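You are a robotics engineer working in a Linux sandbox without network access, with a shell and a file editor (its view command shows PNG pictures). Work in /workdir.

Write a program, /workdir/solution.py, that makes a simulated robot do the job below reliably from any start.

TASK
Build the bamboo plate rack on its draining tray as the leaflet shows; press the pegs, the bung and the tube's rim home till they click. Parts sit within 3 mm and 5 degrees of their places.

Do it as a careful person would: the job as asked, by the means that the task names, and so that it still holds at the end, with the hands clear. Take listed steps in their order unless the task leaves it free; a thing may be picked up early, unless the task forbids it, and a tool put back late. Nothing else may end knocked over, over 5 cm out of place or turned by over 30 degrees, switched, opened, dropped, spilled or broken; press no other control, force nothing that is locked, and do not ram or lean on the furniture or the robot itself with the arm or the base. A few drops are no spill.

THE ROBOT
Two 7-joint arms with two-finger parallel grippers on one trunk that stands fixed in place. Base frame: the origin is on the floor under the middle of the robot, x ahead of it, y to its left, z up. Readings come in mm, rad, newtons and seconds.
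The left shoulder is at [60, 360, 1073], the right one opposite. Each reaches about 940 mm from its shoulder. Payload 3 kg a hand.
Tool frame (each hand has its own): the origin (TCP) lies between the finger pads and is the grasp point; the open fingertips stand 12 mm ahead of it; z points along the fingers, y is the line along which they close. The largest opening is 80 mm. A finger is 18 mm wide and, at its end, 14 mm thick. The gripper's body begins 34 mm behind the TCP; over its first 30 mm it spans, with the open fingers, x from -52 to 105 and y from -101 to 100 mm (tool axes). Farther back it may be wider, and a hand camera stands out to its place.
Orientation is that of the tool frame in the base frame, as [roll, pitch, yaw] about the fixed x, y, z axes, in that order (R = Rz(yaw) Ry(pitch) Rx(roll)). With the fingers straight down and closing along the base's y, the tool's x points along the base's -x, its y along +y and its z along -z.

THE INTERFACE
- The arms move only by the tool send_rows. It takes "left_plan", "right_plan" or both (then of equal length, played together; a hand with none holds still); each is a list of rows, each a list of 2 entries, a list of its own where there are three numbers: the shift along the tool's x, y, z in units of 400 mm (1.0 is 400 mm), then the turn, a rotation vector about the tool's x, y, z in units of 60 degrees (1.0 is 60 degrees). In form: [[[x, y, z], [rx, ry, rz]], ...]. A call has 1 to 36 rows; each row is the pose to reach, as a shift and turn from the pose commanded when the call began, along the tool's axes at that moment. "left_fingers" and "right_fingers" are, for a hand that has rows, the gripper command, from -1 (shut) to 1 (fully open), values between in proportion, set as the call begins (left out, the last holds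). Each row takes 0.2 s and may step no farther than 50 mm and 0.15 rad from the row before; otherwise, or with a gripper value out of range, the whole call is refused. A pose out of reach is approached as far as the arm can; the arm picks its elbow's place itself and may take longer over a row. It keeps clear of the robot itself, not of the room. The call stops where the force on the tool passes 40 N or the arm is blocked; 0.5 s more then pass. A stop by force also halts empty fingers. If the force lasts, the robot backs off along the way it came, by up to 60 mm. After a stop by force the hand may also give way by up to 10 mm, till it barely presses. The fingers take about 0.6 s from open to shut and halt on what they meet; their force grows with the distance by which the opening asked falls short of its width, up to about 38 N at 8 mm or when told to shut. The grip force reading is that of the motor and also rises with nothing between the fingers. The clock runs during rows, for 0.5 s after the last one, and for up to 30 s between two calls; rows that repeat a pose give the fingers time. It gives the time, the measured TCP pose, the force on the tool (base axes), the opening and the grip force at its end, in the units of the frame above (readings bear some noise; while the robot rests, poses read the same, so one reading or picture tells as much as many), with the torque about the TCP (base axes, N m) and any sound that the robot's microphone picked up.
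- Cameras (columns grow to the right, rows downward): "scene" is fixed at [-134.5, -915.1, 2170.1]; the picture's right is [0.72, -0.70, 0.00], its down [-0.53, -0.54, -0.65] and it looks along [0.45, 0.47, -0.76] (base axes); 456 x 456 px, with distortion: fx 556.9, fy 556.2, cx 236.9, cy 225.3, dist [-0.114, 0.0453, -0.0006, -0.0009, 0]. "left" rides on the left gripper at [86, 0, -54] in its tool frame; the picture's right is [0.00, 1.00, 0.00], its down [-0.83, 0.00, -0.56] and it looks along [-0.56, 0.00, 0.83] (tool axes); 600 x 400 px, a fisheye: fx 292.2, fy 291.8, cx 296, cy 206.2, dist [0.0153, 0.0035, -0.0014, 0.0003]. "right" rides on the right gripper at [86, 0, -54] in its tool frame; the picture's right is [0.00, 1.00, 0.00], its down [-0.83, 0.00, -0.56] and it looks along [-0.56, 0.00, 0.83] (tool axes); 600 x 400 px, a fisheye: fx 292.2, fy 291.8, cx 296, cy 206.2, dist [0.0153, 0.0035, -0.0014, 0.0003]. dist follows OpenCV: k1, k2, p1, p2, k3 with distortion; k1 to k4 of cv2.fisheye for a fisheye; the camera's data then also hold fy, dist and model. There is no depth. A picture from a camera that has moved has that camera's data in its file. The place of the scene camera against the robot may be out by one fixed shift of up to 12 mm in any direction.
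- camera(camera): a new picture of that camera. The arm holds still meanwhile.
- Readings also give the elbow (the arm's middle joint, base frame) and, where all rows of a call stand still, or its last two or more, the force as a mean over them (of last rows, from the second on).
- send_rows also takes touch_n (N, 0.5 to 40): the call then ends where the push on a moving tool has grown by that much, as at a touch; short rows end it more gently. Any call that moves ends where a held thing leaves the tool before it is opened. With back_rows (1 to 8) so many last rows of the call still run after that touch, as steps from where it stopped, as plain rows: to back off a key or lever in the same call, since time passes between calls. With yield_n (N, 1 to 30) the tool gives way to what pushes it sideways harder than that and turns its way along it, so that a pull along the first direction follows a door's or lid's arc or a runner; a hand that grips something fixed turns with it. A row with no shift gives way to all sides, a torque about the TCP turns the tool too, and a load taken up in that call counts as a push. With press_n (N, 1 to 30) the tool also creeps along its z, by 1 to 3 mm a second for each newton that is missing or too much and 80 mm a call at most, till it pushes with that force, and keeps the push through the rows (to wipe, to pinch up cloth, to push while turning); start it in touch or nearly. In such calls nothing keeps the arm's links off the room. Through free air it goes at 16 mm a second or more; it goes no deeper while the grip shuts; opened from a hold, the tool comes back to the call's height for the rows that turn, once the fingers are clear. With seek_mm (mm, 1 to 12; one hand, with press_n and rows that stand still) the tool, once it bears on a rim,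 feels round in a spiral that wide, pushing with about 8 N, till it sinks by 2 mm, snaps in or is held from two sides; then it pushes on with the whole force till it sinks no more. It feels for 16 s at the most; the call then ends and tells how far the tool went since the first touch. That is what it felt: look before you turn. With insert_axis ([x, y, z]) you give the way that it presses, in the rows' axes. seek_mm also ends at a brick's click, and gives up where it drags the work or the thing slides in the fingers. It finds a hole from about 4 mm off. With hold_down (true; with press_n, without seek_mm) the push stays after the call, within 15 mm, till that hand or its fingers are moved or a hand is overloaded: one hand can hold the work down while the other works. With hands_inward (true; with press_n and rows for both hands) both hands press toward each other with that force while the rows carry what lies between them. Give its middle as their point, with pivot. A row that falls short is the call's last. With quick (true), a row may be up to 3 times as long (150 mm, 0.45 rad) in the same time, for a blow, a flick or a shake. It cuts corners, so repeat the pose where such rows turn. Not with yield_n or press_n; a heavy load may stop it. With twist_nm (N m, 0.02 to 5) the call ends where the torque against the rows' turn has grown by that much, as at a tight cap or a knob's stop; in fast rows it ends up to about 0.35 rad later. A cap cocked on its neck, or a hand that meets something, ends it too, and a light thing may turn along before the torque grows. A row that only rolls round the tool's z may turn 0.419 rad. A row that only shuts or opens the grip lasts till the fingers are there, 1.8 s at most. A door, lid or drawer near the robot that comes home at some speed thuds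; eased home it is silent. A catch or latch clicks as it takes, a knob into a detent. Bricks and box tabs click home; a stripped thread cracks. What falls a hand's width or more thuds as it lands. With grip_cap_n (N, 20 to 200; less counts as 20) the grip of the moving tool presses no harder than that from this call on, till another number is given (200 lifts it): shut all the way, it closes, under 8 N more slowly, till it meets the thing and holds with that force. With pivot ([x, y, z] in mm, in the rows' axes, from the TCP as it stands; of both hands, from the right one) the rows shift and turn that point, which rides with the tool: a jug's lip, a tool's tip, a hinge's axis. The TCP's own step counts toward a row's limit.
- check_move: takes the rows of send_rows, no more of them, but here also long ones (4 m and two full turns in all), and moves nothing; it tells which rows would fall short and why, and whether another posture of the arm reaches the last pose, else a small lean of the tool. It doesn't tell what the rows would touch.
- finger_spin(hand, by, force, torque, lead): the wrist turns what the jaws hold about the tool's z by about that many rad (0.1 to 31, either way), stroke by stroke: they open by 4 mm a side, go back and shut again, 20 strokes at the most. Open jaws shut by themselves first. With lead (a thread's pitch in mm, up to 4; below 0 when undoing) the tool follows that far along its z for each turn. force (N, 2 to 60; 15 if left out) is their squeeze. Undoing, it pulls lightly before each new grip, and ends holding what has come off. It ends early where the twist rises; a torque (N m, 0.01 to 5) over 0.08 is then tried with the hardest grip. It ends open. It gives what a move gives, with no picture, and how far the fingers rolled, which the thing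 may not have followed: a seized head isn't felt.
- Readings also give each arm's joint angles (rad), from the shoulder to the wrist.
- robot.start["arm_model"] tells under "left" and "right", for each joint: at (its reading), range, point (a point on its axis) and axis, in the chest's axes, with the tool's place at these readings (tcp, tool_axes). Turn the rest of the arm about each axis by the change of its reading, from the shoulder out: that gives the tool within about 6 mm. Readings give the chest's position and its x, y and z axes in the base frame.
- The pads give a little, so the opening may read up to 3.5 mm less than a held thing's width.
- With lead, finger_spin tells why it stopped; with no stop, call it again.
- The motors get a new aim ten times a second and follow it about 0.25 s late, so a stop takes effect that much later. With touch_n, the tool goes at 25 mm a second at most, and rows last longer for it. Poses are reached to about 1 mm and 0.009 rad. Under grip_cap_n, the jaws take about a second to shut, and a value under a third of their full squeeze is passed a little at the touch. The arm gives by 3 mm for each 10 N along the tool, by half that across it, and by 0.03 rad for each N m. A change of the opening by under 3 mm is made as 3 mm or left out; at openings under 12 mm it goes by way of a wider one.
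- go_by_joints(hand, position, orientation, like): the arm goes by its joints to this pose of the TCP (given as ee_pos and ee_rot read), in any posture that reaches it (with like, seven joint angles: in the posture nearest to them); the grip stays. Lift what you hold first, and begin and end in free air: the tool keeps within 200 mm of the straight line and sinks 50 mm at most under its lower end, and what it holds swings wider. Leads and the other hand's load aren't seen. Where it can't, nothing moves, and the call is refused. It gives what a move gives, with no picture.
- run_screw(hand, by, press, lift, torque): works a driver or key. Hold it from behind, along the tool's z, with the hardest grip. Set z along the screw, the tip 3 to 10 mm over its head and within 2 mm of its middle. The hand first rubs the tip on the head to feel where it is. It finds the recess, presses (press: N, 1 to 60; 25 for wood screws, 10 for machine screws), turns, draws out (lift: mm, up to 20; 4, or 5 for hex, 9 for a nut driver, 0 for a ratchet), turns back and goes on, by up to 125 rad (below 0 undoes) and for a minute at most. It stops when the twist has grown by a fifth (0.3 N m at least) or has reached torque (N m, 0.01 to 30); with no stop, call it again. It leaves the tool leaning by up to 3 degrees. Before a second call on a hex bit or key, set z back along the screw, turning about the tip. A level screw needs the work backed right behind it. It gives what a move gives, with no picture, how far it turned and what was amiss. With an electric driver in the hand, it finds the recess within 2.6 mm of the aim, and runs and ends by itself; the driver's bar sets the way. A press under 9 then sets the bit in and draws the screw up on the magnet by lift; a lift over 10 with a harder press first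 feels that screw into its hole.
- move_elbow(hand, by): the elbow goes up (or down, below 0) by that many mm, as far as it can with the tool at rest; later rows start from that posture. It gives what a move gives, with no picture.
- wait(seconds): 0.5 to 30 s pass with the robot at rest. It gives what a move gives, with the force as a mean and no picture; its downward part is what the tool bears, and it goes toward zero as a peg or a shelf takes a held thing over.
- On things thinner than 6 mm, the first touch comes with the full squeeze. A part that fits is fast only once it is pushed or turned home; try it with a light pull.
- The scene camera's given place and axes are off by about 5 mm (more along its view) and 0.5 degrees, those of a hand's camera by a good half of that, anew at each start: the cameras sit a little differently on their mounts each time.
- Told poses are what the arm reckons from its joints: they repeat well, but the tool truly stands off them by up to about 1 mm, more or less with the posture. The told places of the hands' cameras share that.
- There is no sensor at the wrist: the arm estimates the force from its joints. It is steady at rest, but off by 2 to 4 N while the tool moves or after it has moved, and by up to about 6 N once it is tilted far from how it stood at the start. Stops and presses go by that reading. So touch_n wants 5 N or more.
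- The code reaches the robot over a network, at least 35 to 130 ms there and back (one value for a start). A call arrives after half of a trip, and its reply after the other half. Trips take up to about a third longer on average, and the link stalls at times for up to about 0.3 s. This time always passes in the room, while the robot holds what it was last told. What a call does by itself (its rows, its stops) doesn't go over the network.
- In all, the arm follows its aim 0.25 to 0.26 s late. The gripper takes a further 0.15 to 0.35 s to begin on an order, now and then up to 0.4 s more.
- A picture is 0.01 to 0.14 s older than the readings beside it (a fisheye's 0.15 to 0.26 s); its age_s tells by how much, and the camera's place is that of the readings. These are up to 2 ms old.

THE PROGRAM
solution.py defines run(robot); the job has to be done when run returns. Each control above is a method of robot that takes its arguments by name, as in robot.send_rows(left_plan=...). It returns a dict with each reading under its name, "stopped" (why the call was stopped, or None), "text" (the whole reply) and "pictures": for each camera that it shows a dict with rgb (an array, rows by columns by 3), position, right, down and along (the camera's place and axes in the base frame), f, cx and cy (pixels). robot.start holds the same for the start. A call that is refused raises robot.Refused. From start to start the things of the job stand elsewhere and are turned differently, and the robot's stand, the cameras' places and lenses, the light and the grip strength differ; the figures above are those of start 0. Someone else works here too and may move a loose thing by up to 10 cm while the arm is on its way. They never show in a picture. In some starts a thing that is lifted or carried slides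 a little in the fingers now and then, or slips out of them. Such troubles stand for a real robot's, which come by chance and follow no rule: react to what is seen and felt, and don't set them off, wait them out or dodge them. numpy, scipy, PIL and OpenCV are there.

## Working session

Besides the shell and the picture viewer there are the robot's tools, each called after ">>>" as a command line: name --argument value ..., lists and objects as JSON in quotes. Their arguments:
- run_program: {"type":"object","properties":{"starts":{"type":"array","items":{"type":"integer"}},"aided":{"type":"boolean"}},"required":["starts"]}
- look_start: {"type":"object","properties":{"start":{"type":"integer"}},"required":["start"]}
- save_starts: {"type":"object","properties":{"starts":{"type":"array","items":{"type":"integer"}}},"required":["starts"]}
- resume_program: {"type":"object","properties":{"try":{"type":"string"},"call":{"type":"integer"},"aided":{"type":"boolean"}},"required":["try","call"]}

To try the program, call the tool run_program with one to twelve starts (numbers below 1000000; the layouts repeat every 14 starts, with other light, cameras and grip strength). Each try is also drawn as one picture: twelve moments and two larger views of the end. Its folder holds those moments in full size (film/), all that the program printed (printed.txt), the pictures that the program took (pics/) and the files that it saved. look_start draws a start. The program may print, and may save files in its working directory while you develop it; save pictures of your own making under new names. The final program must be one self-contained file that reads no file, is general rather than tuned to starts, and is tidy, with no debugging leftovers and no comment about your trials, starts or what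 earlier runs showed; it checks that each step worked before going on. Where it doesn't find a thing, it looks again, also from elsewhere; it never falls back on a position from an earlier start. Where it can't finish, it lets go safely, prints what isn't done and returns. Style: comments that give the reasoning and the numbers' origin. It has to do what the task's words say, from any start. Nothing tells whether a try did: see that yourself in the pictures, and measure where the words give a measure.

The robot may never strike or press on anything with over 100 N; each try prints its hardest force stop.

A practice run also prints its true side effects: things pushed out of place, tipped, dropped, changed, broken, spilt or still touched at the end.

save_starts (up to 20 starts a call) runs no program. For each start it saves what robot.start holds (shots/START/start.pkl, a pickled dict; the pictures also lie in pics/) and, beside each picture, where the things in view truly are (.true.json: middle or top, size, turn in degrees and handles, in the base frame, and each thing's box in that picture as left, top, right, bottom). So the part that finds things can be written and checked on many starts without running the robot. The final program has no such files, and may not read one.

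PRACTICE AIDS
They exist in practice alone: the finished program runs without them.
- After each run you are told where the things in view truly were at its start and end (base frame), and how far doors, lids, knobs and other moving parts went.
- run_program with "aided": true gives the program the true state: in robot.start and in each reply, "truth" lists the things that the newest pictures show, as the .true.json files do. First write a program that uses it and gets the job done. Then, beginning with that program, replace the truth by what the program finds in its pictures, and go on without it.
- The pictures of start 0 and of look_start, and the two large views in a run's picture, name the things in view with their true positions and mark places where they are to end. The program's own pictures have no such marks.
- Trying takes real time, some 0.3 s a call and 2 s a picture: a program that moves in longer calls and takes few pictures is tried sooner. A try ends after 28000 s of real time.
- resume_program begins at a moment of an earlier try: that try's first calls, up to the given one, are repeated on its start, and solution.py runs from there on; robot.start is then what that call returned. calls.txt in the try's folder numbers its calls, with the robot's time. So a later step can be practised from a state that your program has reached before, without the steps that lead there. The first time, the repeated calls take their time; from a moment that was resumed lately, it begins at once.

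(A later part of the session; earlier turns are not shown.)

```bash
cd /workdir; cat src/f_job.py
```

```text
# ----------------------------------------------------------------------------
# The job.
# ----------------------------------------------------------------------------

COUNTS = {"tube": 1, "holder": 1, "rail": 2, "foot": 2, "bung": 1, "rim": 1, "sieve": 1}
PRESSED = ("bung", "peg", "rim")
HEADROOM = 18.0  # over all things on a way; a part may slide some 10 mm down in the fingers
# More room yet under a peg, which can slide 23 mm and still hang by its top, and a bar, which swings as it slides.
SAGS = {"peg": 10.0, "foot": 10.0, "rail": 10.0}
HAND_SPAN = 120.0  # as far as the hand's body stands out from the fingers, with some room
MOST_MOVES, MOST_TROUBLES = 16, 6  # for one part; righting it alone may take four moves


def note(*words):
    pass


def miss_of(pose, goal):
    """Shift (mm) and turn (degrees) from a pose to its goal, in the goal's axes."""
    twist = to_twist(inverse(goal) @ pose)
    return twist[:3], np.degrees(twist[3:])


def strays_by(part, seat):
    """How far a part's edges lie from where they would in the seat, whichever way round it fits."""
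    return np.abs(distance_to(seat, part.points) - distance_to(part, part.points)).max()


def approach_height(kind):
    return GRIPS[kind].entry + HEADROOM + SAGS.get(kind, 0) + 6


def sounding_offset(seat):
    """A peg first comes down on the rail's top, beside its hole, which tells how far it reaches."""
    return 6 * seat.parent.pose[:3, 1] * (seat.kind == "peg")


class Job:
    def __init__(self, robot):
        self.link = Link(robot)
        self.arms = [Arm(self.link, side) for side in ("left", "right")]
        self.scene, self.table = [], None
        self.tray, self.tray_origin = None, None
        self.working = None  # the arm that is not parked
        self.load = None  # the part in its fingers
        self.load_gap, self.hold = None, None  # their gap, and the tool in the part's frame, as known without a picture
        self.slid = 0.0  # how far the load has been felt to slide down since the grasp
        self.vouched_for = None  # a thing that was doubted, and then found where it was taken to be
        self.columns = {}  # of each peg in the holder
        self.fitted = {}  # the part in each seat, in the order of the work
        self.clicked, self.fallen, self.put_off = set(), set(), set()

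    def all_but(self, *things):
        return [thing for thing in self.scene if not set(things) & set(thing.lineage())]

    # -- moving about ---------------------------------------------------------

    def room_on(self, arm, way):
        """The least room that the hand and its load have at each of these poses."""
        way, things = np.array(way), self.all_but(self.load)
        world = apply_all(way, hand_points(round(arm.gap)))
        if self.load:
            lowest = raised(way @ self.load.local, -SAGS.get(self.load.kind, 0))
            world = np.hstack([world, apply_all(lowest, self.load.shape.points[::4])])
        return np.min([clearance(world, 0, things), clearance(arm.posture(way)[3], WRIST_RADIUS, things),
                       world[..., 2].min(axis=1) - TABLE_Z], axis=0)

    def cleared(self, arm, way):
        """The poses, kept within reach and raised where they would pass too near to anything."""
        for _ in range(30):
            way = [arm.within_reach(tool) for tool in way]
            lack = HEADROOM - self.room_on(arm, way)
            if lack.max() <= 0:
                break
            lifts = ndimage.maximum_filter1d(np.where(lack > 0, lack + 5, 0), 3)
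            way = [raised(tool, lift) for tool, lift in zip(way, lifts)]
        return way

    def carrying_way(self, arm, start, goal):
        """A load goes low, round tall things rather than over them, and well inside the table's edge and the reach."""
        low, ways = min(start[2, 3], goal[2, 3]), []
        aside = unit(np.cross(UP, (goal - start)[:3, 3]))
        for bulge in (0, -70, 70, -140, 140, -220, 220):
            way = [start] + arm.line(start, goal, step=20 / (1 + abs(bulge) / 250))
            way = [raised(shifted(tool, bulge * np.sin(angle) * aside), (low - tool[2, 3]) * (0 < angle < np.pi))
                   for tool, angle in zip(way, np.linspace(0, np.pi, len(way)))]
            way = np.array(self.cleared(arm, way))
            way[:, 2, 3] = ndimage.grey_closing(way[:, 2, 3], 7, mode="nearest")  # no short dips
            middles = (way @ self.load.local @ pose_of(self.load.shape.middle))[:, :3, 3]
            away = np.min([np.linalg.norm((middles - either.shoulder)[:, :2], axis=1) for either in self.arms], axis=0)
            margins = np.minimum(inside(self.table, middles), TABLE_REACH - away)
            risks = 50 + way[:, 2, 3] - low + 5 * np.maximum(70 - margins, 0)
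            ways.append((np.linalg.norm(np.diff(middles[:, :2], axis=0), axis=1) @ risks[1:], list(way)))
            if risks.max() < 90 and not bulge:
                break
        return min(ways, key=lambda entry: entry[0])[1]

    def engage(self, arm):
        """One hand works at a time."""
        if self.working not in (None, arm):
            self.park(self.working)
        self.working = arm

    def travel(self, arm, goal, opening=None):
        """Up, across and down."""
        self.engage(arm)
        start = arm.aim
        if self.load:
            # The first stretch is slow and straight up, out of whatever the part stands in.
            lifted = raised(start, np.clip(HEADROOM - self.room_on(arm, [start])[0], 0, HEADROOM))
            way = arm.line(start, lifted, 6) + arm.through([lifted] + self.carrying_way(arm, lifted, goal) + [goal], 24)
        else:
            stops = [start, goal]
            # Turning a tilted hand sweeps the wrist past its straight posture, where the joints run to their ends.
            if abs(arm.angles(goal)[0] - arm.angles(start)[0]) > 45:
                stops[1:1] = [tool_pose(tool[:3, 3], arm.angles(tool)[0]) for tool in stops]
            way = [start] + arm.through(stops, 40)
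            if np.linalg.norm((goal - start)[:2, 3]) > 60:  # over everything, wherever it may have been moved to
                way = [raised(tool, max(TABLE_Z + 150 - tool[2, 3], 0)) for tool in way]
            way = self.cleared(arm, way)
            way = arm.line(start, way[0], 25) + arm.through(way, 45) + arm.line(way[-1], goal, 25)
        self.go(arm, way, opening=opening, settle=2)

    def feel(self, arm, way, **options):
        """A move that may end early, at a touch; tells why it did."""
        stopped = arm.follow(way, **options)
        if self.load and arm.gap < self.load_gap - 5:
            part, self.load = self.load, None
            part.attach(None)
            part.pose = rested(part.kind, part.pose)
            note("SLIPPED", part.kind, part.middle)
            raise Trouble(f"the {part.kind} slipped out of the fingers")
        return stopped

    def go(self, arm, way, **options):
        """A move that has to arrive."""
        stopped = self.feel(arm, way, **options)
        shift, turn = miss_of(arm.tool, way[-1])
        if stopped:
            raise Trouble(stopped)
        if np.linalg.norm(shift) > 6 or np.linalg.norm(turn) > 3:
            arm.fell_short = True
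            raise Trouble("the arm fell short of its way")

    def seek(self, arm, width):
        """Bear down lightly and feel round in a spiral this wide, till the tool sinks."""
        self.feel(arm, [arm.aim], settle=3, seek_mm=width, press_n=8, insert_axis=list(-arm.tool[2, :3]))

    def rise(self, arm, by, step=23):
        self.feel(arm, arm.line(arm.aim, raised(arm.aim, by), step), settle=2)

    def park(self, arm):
        """High over the table's end: clear of the other arm, and far enough out not to fold over the shoulder."""
        spot = tool_pose((660, arm.sign * 500, 990), 0)
        if arm.twisted:  # it may be unable to turn the hand, so it goes there as it is
            self.engage(arm)
            self.rise(arm, (spot - arm.aim)[2, 3])
            self.feel(arm, arm.line(arm.aim, shifted(arm.aim, (spot - arm.aim)[:3, 3])))
            arm.untwist(spot)
        else:
            self.travel(arm, spot)
        self.working = None

    # -- looking --------------------------------------------------------------

    def view_from(self, arm, view):
        """A picture from this pose, or from as near to it as the arm gets."""
        if arm.fell_short:
            self.park(arm)
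        with contextlib.suppress(Trouble):
            self.travel(arm, self.cleared(arm, [view])[0], FULL_OPENING)
        return arm.picture()

    def overview(self, shift, close_up):
        """Pictures of the whole table from above and, with close_up, of its middle from three sides."""
        views = [(720, 470, 1010, -180, 34), (720, 260, 1010, -180, 34), (690, 50, 1010, -180, 34)]
        views += [(720, 40, 880, yaw, 0) for yaw in (-180, -90, 0)] * close_up
        return [self.view_from(arm, tool_pose((x + shift[0], arm.sign * (y + shift[1]), z), arm.sign * yaw, tilt))
                for arm, (x, y, z, yaw, tilt) in itertools.product(self.arms, views)]

    def survey(self):
        """Find everything and calibrate the cameras; if something is missing, look again from elsewhere."""
        for arm in self.arms:
            self.park(arm)
        for shift in ((0, 0), (-70, 70), (30, -50)):
            missing = self.take_stock(self.overview(shift, close_up=True))
            if not missing:
                return
            self.scene = []
        raise Trouble(f"the {missing} is nowhere to be seen")

    def take_stock(self, pictures):
        """Build the scene from the pictures; returns the kind of the first thing that they don't show."""
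        self.tray = Thing("tray", np.eye(4))
        self.scene = [self.tray]
        if not search(pictures, self.tray, self.scene, candidates=2):
            return "tray"
        self.calibrate(pictures, (10, 6, 4, 3))
        self.table = find_table(pictures)
        self.scene += filter(None, [find_leaflet(pictures)])
        for kind, count in COUNTS.items():
            for _ in range(count):
                thing = Thing(kind, np.eye(4))
                self.scene.append(thing)
                for index, at in enumerate(HOLDER_HOLES if kind == "holder" else []):
                    self.scene.append(Thing("peg", pose_of((*at, PEG_IN_HOLDER)), parent=thing))
                    self.columns[self.scene[-1]] = index // 2
                if not search(pictures, thing, self.scene, self.table):
                    return kind
        self.calibrate(pictures, (4, 3, 2.5))
        self.tray_origin = self.tray.middle
        note("surveyed", "all", pictures[-1])
        return None

    def calibrate(self, pictures, reaches):
        things = [lying_flat(thing) for thing in self.scene if thing.parent is None and thing.kind != "leaflet"]
        mounts = [Unknown(arm.mount, (3, 3, 5), 0.4, np.eye(4)) for arm in self.arms]
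        fit(pictures, things + mounts + [swaying(picture) for picture in pictures], self.scene, reaches)

    def refit(self, pictures, thing):
        """Fit a thing at rest, with all that sits in it, to near pictures; tells whether it is there.

        It is first taken to be where it was: a wide search can lock on to shading in a poorly seen direction.
        """
        before = thing.pose
        guesses = [Guess(before, lambda: [lying_flat(thing, 1.5, 0.7)], (9, 5, 3), 0),
                   Guess(before, lambda: [lying_flat(thing, 10, 10)], (24, 12, 6, 3), 0.1)]
        # A thing that lies against another shows poorly, so less will do once a look from all sides has vouched for it.
        least = 0.25 if thing is self.vouched_for else 0.5
        there = best_fit(pictures, thing, self.scene, guesses, enough=0.8, within=2.0) >= least
        if not there:
            thing.pose = before
        note("refit", thing.kind, there, miss_of(thing.pose, before), pictures[-1])
        return there

    def check_on(self, things, picture):
        """Make sure that no large one of these things has been moved, or knocked out of its seat, if it is in view."""
        for thing in things:
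            if (thing.kind in BARS + ("tube", "holder") and thing is not self.vouched_for
                    and is_gone(picture, thing, self.scene)):
                raise Trouble(f"the {thing.kind} is not where it was", thing)

    def still_there(self, arm, thing):
        """A near look before a grasp, at the thing and at those that the hand might run into."""
        picture, expected, base = arm.picture(), thing.middle, thing.lineage()[-1]
        if not self.refit([picture], base) or np.linalg.norm(thing.middle - expected) > 6:
            raise Trouble(f"the {base.kind} is not where it was", base)
        self.check_on(self.all_but(base), picture)

    def look_round(self, centre):
        """Four pictures of a place, with the camera looking straight down from 260 mm and from four sides."""
        arm = self.working if self.working and abs(centre[1]) < 150 else self.arms[int(centre[1] < 0)]
        pictures = []
        for dx, dy in ((10, 0), (-70, 120), (-160, 0), (-70, -120)):
            spot = (centre[0] + dx, centre[1] + dy, TABLE_Z + 170)
            view = tool_pose(spot, arm.heading(spot) + 180, 34)  # tilted in the arm's plane, or the arm would twist
            pictures.append(self.view_from(arm, view))
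            note("round", "view", pictures[-1])
        return pictures

    def find_in(self, pictures, thing, centre):
        if thing.kind not in GRIPS:
            return search(pictures, thing, self.scene, self.table)
        place = Thing(thing.kind, thing.pose, parent=thing.parent)
        if not locate(pictures, thing, self.scene, self.table, centre):
            return False
        if thing.parent and strays_by(thing, place) < 2.5:
            thing.pose = place.pose
        else:
            thing.attach(None)
        return True

    def find_again(self, thing):
        """Find a thing anew, and whatever near it may have been knocked; failing that, search the whole table."""
        centre = expected = thing.middle
        for last_try in (False, True):
            pictures = self.look_round(centre)
            # The tube is tall enough to meet the hand's body, far from the fingers.
            near = [other for other in self.all_but(thing) if other.parent is None and other.kind != "leaflet"
                    and distance_to(other, centre) < 80 + HAND_SPAN * (other.kind == "tube")]
            lost = [other for other in near if not self.refit(pictures, other)] + [thing]
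            # The largest first, or a foot might be taken for a part of a rail. Till then the rest explain nothing.
            lost.sort(key=lambda other: -other.shape.radius)
            scene, found = self.scene, set()
            for index, other in enumerate(lost):
                self.scene = [entry for entry in scene if not set(lost[index + 1:]) & set(entry.lineage())]
                if self.find_in(pictures, other, centre if other is thing else other.middle):
< truncated lines 290-490 >
...cond late.
            depth = max((arm.tool - home)[2, 3], 0) + 0.6 * force + 3
            self.feel(arm, arm.line(arm.aim, raised(arm.aim, -depth), step=1.2), touch_n=force)
            height = (arm.tool - home)[2, 3]
            note("pressed", part.kind, force, height, self.link.clicks)
            if self.link.clicks and part.kind in PRESSED:
                self.clicked.add(part)
                return True
            # Only bung and rim are sure to click: a peg stays silent in a hole that is not its own.
            if part.kind not in ("bung", "rim") and -4 < height < slack:
                return True
        return False

    def push(self, part, seat, forces, offsets=(0,)):
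        """Press on the top of a part that lies in its seat, with the fingertips; tells whether it is home."""
        opening = 46.0 * (part.kind == "rim")  # which is pressed on its ring
        arm, home = plan_push(self.arms, seat, offsets, opening, self.all_but(part))
        if not arm:
            raise Trouble(f"there is no room to press the {part.kind} down")
        self.travel(arm, raised(home, 25), opening)
        is_home = self.press(arm, part, home, forces, slack=2.5)
        if part.kind in BARS and not is_home:  # an end that has stayed on an edge is rubbed about till it drops in
            self.seek(arm, 4)
            note("sought", part.kind, (arm.tool - home)[2, 3])
            is_home = self.press(arm, part, home, forces, slack=2.5)
        self.rise(arm, LOOK_HEIGHT)
        return is_home

    def feels_seated(self, part, seat):
        """Touch both ends of a bar: one that has stayed on a bracket, or out of its notch, stands 5 mm high or more."""
        tops = {"foot": (62, 15), "rail": (90, 54, 18)}.get(part.kind)  # clear of notches and holes
        return not tops or all(self.push(part, seat, (8,), sign * np.array(tops)) for sign in (-1, 1))

    def drag(self, part):
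        """Slide a part toward the open, the shut fingers pressing on it or behind it; tells whether there was a way."""
        # A peg in the tray only gets more hemmed in as the work goes on; elsewhere it may yet come free by itself.
        may_stir = part in self.put_off or (part.kind == "peg" and inside(footprint(self.tray), part.middle) > 0)
        arm, tool, stroke, presses = plan_drag(self.arms, part, self.all_but(part), self.table, may_stir)
        note("drag", part.kind, arm and (arm.side, arm.angles(tool), tool[:3, 3], stroke, presses))
        if not arm:
            return False
        self.travel(arm, raised(tool, 25), 0)
        self.feel(arm, arm.line(arm.aim, raised(tool, -10 * presses), step=1.2), touch_n=6)
        start = raised(arm.aim, -2.5 * presses)  # the arm gives, which makes some 10 N
        self.feel(arm, arm.through([arm.aim, start, shifted(start, stroke)], 4), touch_n=30 if presses else 10)
        part.pose = shifted(part.pose, (arm.tool - start)[:3, 3] * [1, 1, 0])
        return True

    def pull_tray(self):
        """Slide the tray nearer by its wall, if it stands too far off."""
        arm, hold, shift = plan_pull(self.arms, self.tray, self.tray_origin, self.scene, self.table)
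        if not arm:
            return
        note("pull", arm.side, shift, hold[:3, 3])
        self.travel(arm, raised(self.tray.pose @ hold, LOOK_HEIGHT), WALL_OPENING)
        self.still_there(arm, self.tray)
        self.grasp(arm, self.tray.pose @ hold, WALL_WIDTH)
        self.feel(arm, arm.line(arm.aim, shifted(arm.aim, shift), step=4), touch_n=15)
        self.tray.pose = shifted(self.tray.pose, (arm.tool - self.tray.pose @ hold)[:3, 3] * [1, 1, 0])
        arm.set_fingers(WALL_OPENING)
        self.rise(arm, LOOK_HEIGHT)
        self.still_there(arm, self.tray)

    def empty_hand(self):
        """Set aside what the hand holds, and lift the hand clear."""
        arm = self.load.parent if self.load else self.working
        if arm and arm.twisted:
            self.park(arm)
        elif arm and not self.load:
            self.rise(arm, LOOK_HEIGHT)
        if self.load:
            plan = plan_aside(self.arms, self.load, self.all_but(self.load), self.table)
            if not plan.arm:
                raise Trouble(f"there is no room to put the {self.load.kind} down")
            self.set_down(plan)

    # -- the leaflet's steps --------------------------------------------------

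    def put_in(self, plan):
        """Put the load into its seat, press it home where it has to click, and make sure of that."""
        arm, part = plan.arm, self.load
        self.link.clicks = 0
        self.insert(plan)
        # Pegs click at 15 N, bung and rim mostly at 24. Harder than that a part would slide up in the fingers.
        # A peg's height has just been felt, so it is known well enough to tell the 2 mm that it lacks before a click.
        is_home = part.kind in PRESSED and self.press(arm, part, self.tool_for(plan, 0), (15, 24), slack=0.8)
        self.let_go(plan)
        if part.kind == "sieve":  # it can hardly be seen in the socket
            is_home = self.push(part, part, (10,))
        elif part.kind in PRESSED:
            is_home = is_home or self.push(part, part, (24, 36))
        else:
            is_home = self.looks_seated(arm, part) and self.feels_seated(part, part)
        may_stay_silent = part.kind == "rim" and part.parent in self.fallen
        if not is_home and not may_stay_silent:
            raise Trouble(f"the {part.kind} does not sit right")

    def sort_out(self, doubtful, seat, parts):
        """Empty the hand and find out where a thing is; tells whether it is one of the parts, and in the seat."""
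        self.empty_hand()
        may_be_in_socket = doubtful.kind == seat.kind == "sieve" and strays_by(doubtful, seat) < 40
        if may_be_in_socket and self.push(doubtful, seat, (10,)):
            doubtful.pose = seat.pose
        else:
            self.find_again(doubtful)
        if doubtful not in parts or seat.kind in PRESSED or not seat.parent:
            return False
        seated = strays_by(doubtful, seat) < 2.5 and self.feels_seated(doubtful, seat)
        doubtful.attach(seat.parent if seated else None)
        return seated

    def make_room(self, part, seat):
        """No hand gets at a part or its seat: set aside a loose part that is in the way, or slide the part itself."""
        points = np.vstack([part.points, seat.points])
        rooms = {other: clearance(points, 0, [other], HAND_SPAN) for other in self.all_but(part)
                 if other.kind in GRIPS and other.parent is None}
        near = [other for other in sorted(rooms, key=rooms.get) if rooms[other] < HAND_SPAN
                and plan_turn(self.arms, other, self.all_but(other), self.table).arm]
        to_blame = [other for other in near if plan_step(self.arms, part, seat, self.all_but(other), self.table).arm]
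        note("ROOM", part.kind, [other.kind for other in near], [other.kind for other in to_blame])
        is_stuck = not plan_turn(self.arms, part, self.all_but(part), self.table).arm
        if is_stuck and not to_blame and self.drag(part):
            return
        if not near:
            raise Trouble(f"no hand can get at the {part.kind}" + "'s place" * (not is_stuck), part)
        other = (to_blame + near)[0]
        self.install(Thing(other.kind, np.eye(4)), [other])

    def mend(self, seat):
        """Put back the parts that have been knocked out of the seats that come before this one."""
        for earlier in itertools.takewhile(lambda other: other is not seat, self.fitted if seat.parent else ()):
            if self.fitted[earlier].parent is None:
                note("MEND", earlier.kind)
                self.assemble(earlier, [self.fitted[earlier]])

    def install(self, seat, parts):
        """Bring one of the parts to the seat, and return it. After any trouble: empty the hand, look, start afresh.

        A seat that rides on nothing stands for any free place on the table.
        """
        troubles, part, doubtful = 0, None, None
        for arm in self.arms:
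            arm.failures = []
        for _ in range(MOST_MOVES):
            try:
                if doubtful and self.sort_out(doubtful, seat, parts):
                    return doubtful
                doubtful = None
                self.mend(seat)
                if seat.kind in BARS + ("bung",):  # once pegs stand, no hand gets at the tray's wall
                    self.pull_tray()
                plans = {part: plan_step(self.arms, part, seat, self.scene, self.table) for part in parts}
                part = min(plans, key=lambda part: plans[part].cost)
                plan, parts = plans[part], [part]
                if not plan.arm:
                    doubtful = part
                    self.make_room(part, seat)
                    continue
                note("plan", part.kind, plan.arm.side, plan.cost, plan.arm.angles(part.pose @ plan.pick @ plan.hold),
                     plan.arm.angles(plan.goal.pose @ plan.put @ plan.hold), plan.hold[:3, 3], plan.goal.middle, plan.goal.pose[2, :3], plan.goal.parent is not None)
                if turns_to_go(part.kind, part.pose):
                    self.fallen.add(part)
                    doubtful = part  # once turned and set down, it may roll or tip
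                self.take(part, plan)
                if plan.goal.parent:
                    with plan.arm.trying(self.tool_for(plan, 0)):
                        self.put_in(plan)
                    return part
                self.set_down(plan)
                if not seat.parent:
                    return part
            except Trouble as trouble:
                note("TROUBLE", trouble)
                troubles += 1
                if troubles > MOST_TROUBLES:
                    raise
                doubtful = trouble.thing or doubtful or part or self.tray
        raise Trouble(f"the {seat.kind} can't be brought to its place", part)

    def loose(self, kind):
        return [thing for thing in self.all_but(self.tray) if thing.kind == kind]

    def assemble(self, seat, parts):
        part = self.fitted[seat] = self.install(seat, parts)
        if part.kind == "tube":  # being round, it may count as turned like the tray, which its rim's bar has to be
            part.pose = seat.pose
        return part

    def mount(self, kind, base):
        """Fill all seats of this kind on the base; returns the parts."""
        return [self.assemble(Thing(kind, base.pose @ local, parent=base), self.loose(kind)) for local in SEATS[kind]]

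    def fill(self, rail):
        """Press five pegs home. A peg clicks in one hole only and slides through freely in the others.

        The holder keeps them in the order of the holes, but neither it nor the rail shows from which end.
        So a peg that stays silent is moved on, and each click or silence tells more about the order.
        """
        seats = [Thing("peg", rail.pose @ local, parent=rail) for local in SEATS["peg"]]
        orders, silent, stray = [seats, seats[::-1]], set(), None
        free = sorted(seats, key=lambda seat: -np.linalg.norm(seat.middle - self.arms[1].shoulder))
        while free:
            pairs = [(seat, peg) for seat in free for peg in ([stray] if stray else self.loose("peg"))
                     if (seat, peg) not in silent]
            pairs = [(seat, peg) for seat, peg in pairs
                     if any(order[self.columns[peg]] is seat for order in orders)] or pairs
            pairs = [(seat, peg) for seat, peg in pairs if peg not in self.put_off] or pairs
            if not pairs:
                raise Trouble("a peg clicks in none of the free holes")
            seat, stray = pairs[0][0], None
            try:
                peg = self.install(seat, [peg for other, peg in pairs if other is seat])
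            except Trouble as trouble:  # a fallen peg that can't be had now may come free as the holder empties
                if trouble.thing not in self.columns.keys() - self.put_off:
                    raise
                self.put_off.add(trouble.thing)
                self.empty_hand()
                continue
            clicked = peg in self.clicked
            note("PEG", self.columns[peg], seats.index(seat), clicked)
            orders = [order for order in orders if (order[self.columns[peg]] is seat) == clicked]
            if clicked:
                free.remove(seat)
                self.fitted[seat] = peg
            else:
                silent.add((seat, peg))
                stray = peg

    def set_up_tube(self):
        """The tube, then its rim. The tube's ends look alike, but the rim clicks on one of them only.

        So if the tube has fallen over and the rim stays silent, both come off again and the tube is turned round.
        """
        for _ in range(3):
            tube, = self.mount("tube", self.tray)
            rim, = self.mount("rim", tube)
            if rim in self.clicked:
                return
            self.fitted = {seat: part for seat, part in self.fitted.items() if part not in (tube, rim)}
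            self.install(Thing("rim", np.eye(4)), [rim])
            tube.attach(None)
            tube.pose = tube.pose @ end_over_end("tube")
        raise Trouble("the rim clicks on neither end of the tube")

    def build(self):
        """The leaflet's steps, in their order."""
        self.mount("bung", self.tray)
        self.mount("foot", self.tray)
        for rail in self.mount("rail", self.tray):
            self.fill(rail)
        self.mount("sieve", self.tray)
        self.set_up_tube()

    def withdraw(self):
        """Leave both hands empty and clear of the work."""
        for _ in range(3):
            with contextlib.suppress(Trouble):
                self.empty_hand()
                break
        if self.load:  # with no place to put it, it is lowered on to whatever lies under it
            arm, self.load = self.load.parent, None
            arm.follow(arm.line(arm.aim, raised(arm.aim, TABLE_Z - arm.aim[2, 3]), step=2), touch_n=6)
            arm.set_fingers(min(arm.gap + 10, FULL_OPENING))
            self.rise(arm, LOOK_HEIGHT)
        if self.working:
            self.park(self.working)


def run(robot):
    job = Job(robot)
    try:
        job.survey()
        job.build()
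    except Exception as trouble:  # whatever has gone wrong, the hands still have to be emptied
        note(__import__("traceback").format_exc())
        missing = Counter(COUNTS, holder=-1, peg=len(HOLDER_HOLES))
        missing -= Counter(part.kind for part in job.fitted.values() if part.parent)
        print(f"Not finished: {trouble}.")
        print("Still to be fitted:", ", ".join(f"{count} x {kind}" for kind, count in missing.items()))
    else:
        print("The rack is built.")
    try:
        job.withdraw()
    except Trouble as trouble:
        print("The hands could not be moved clear:", trouble)
```

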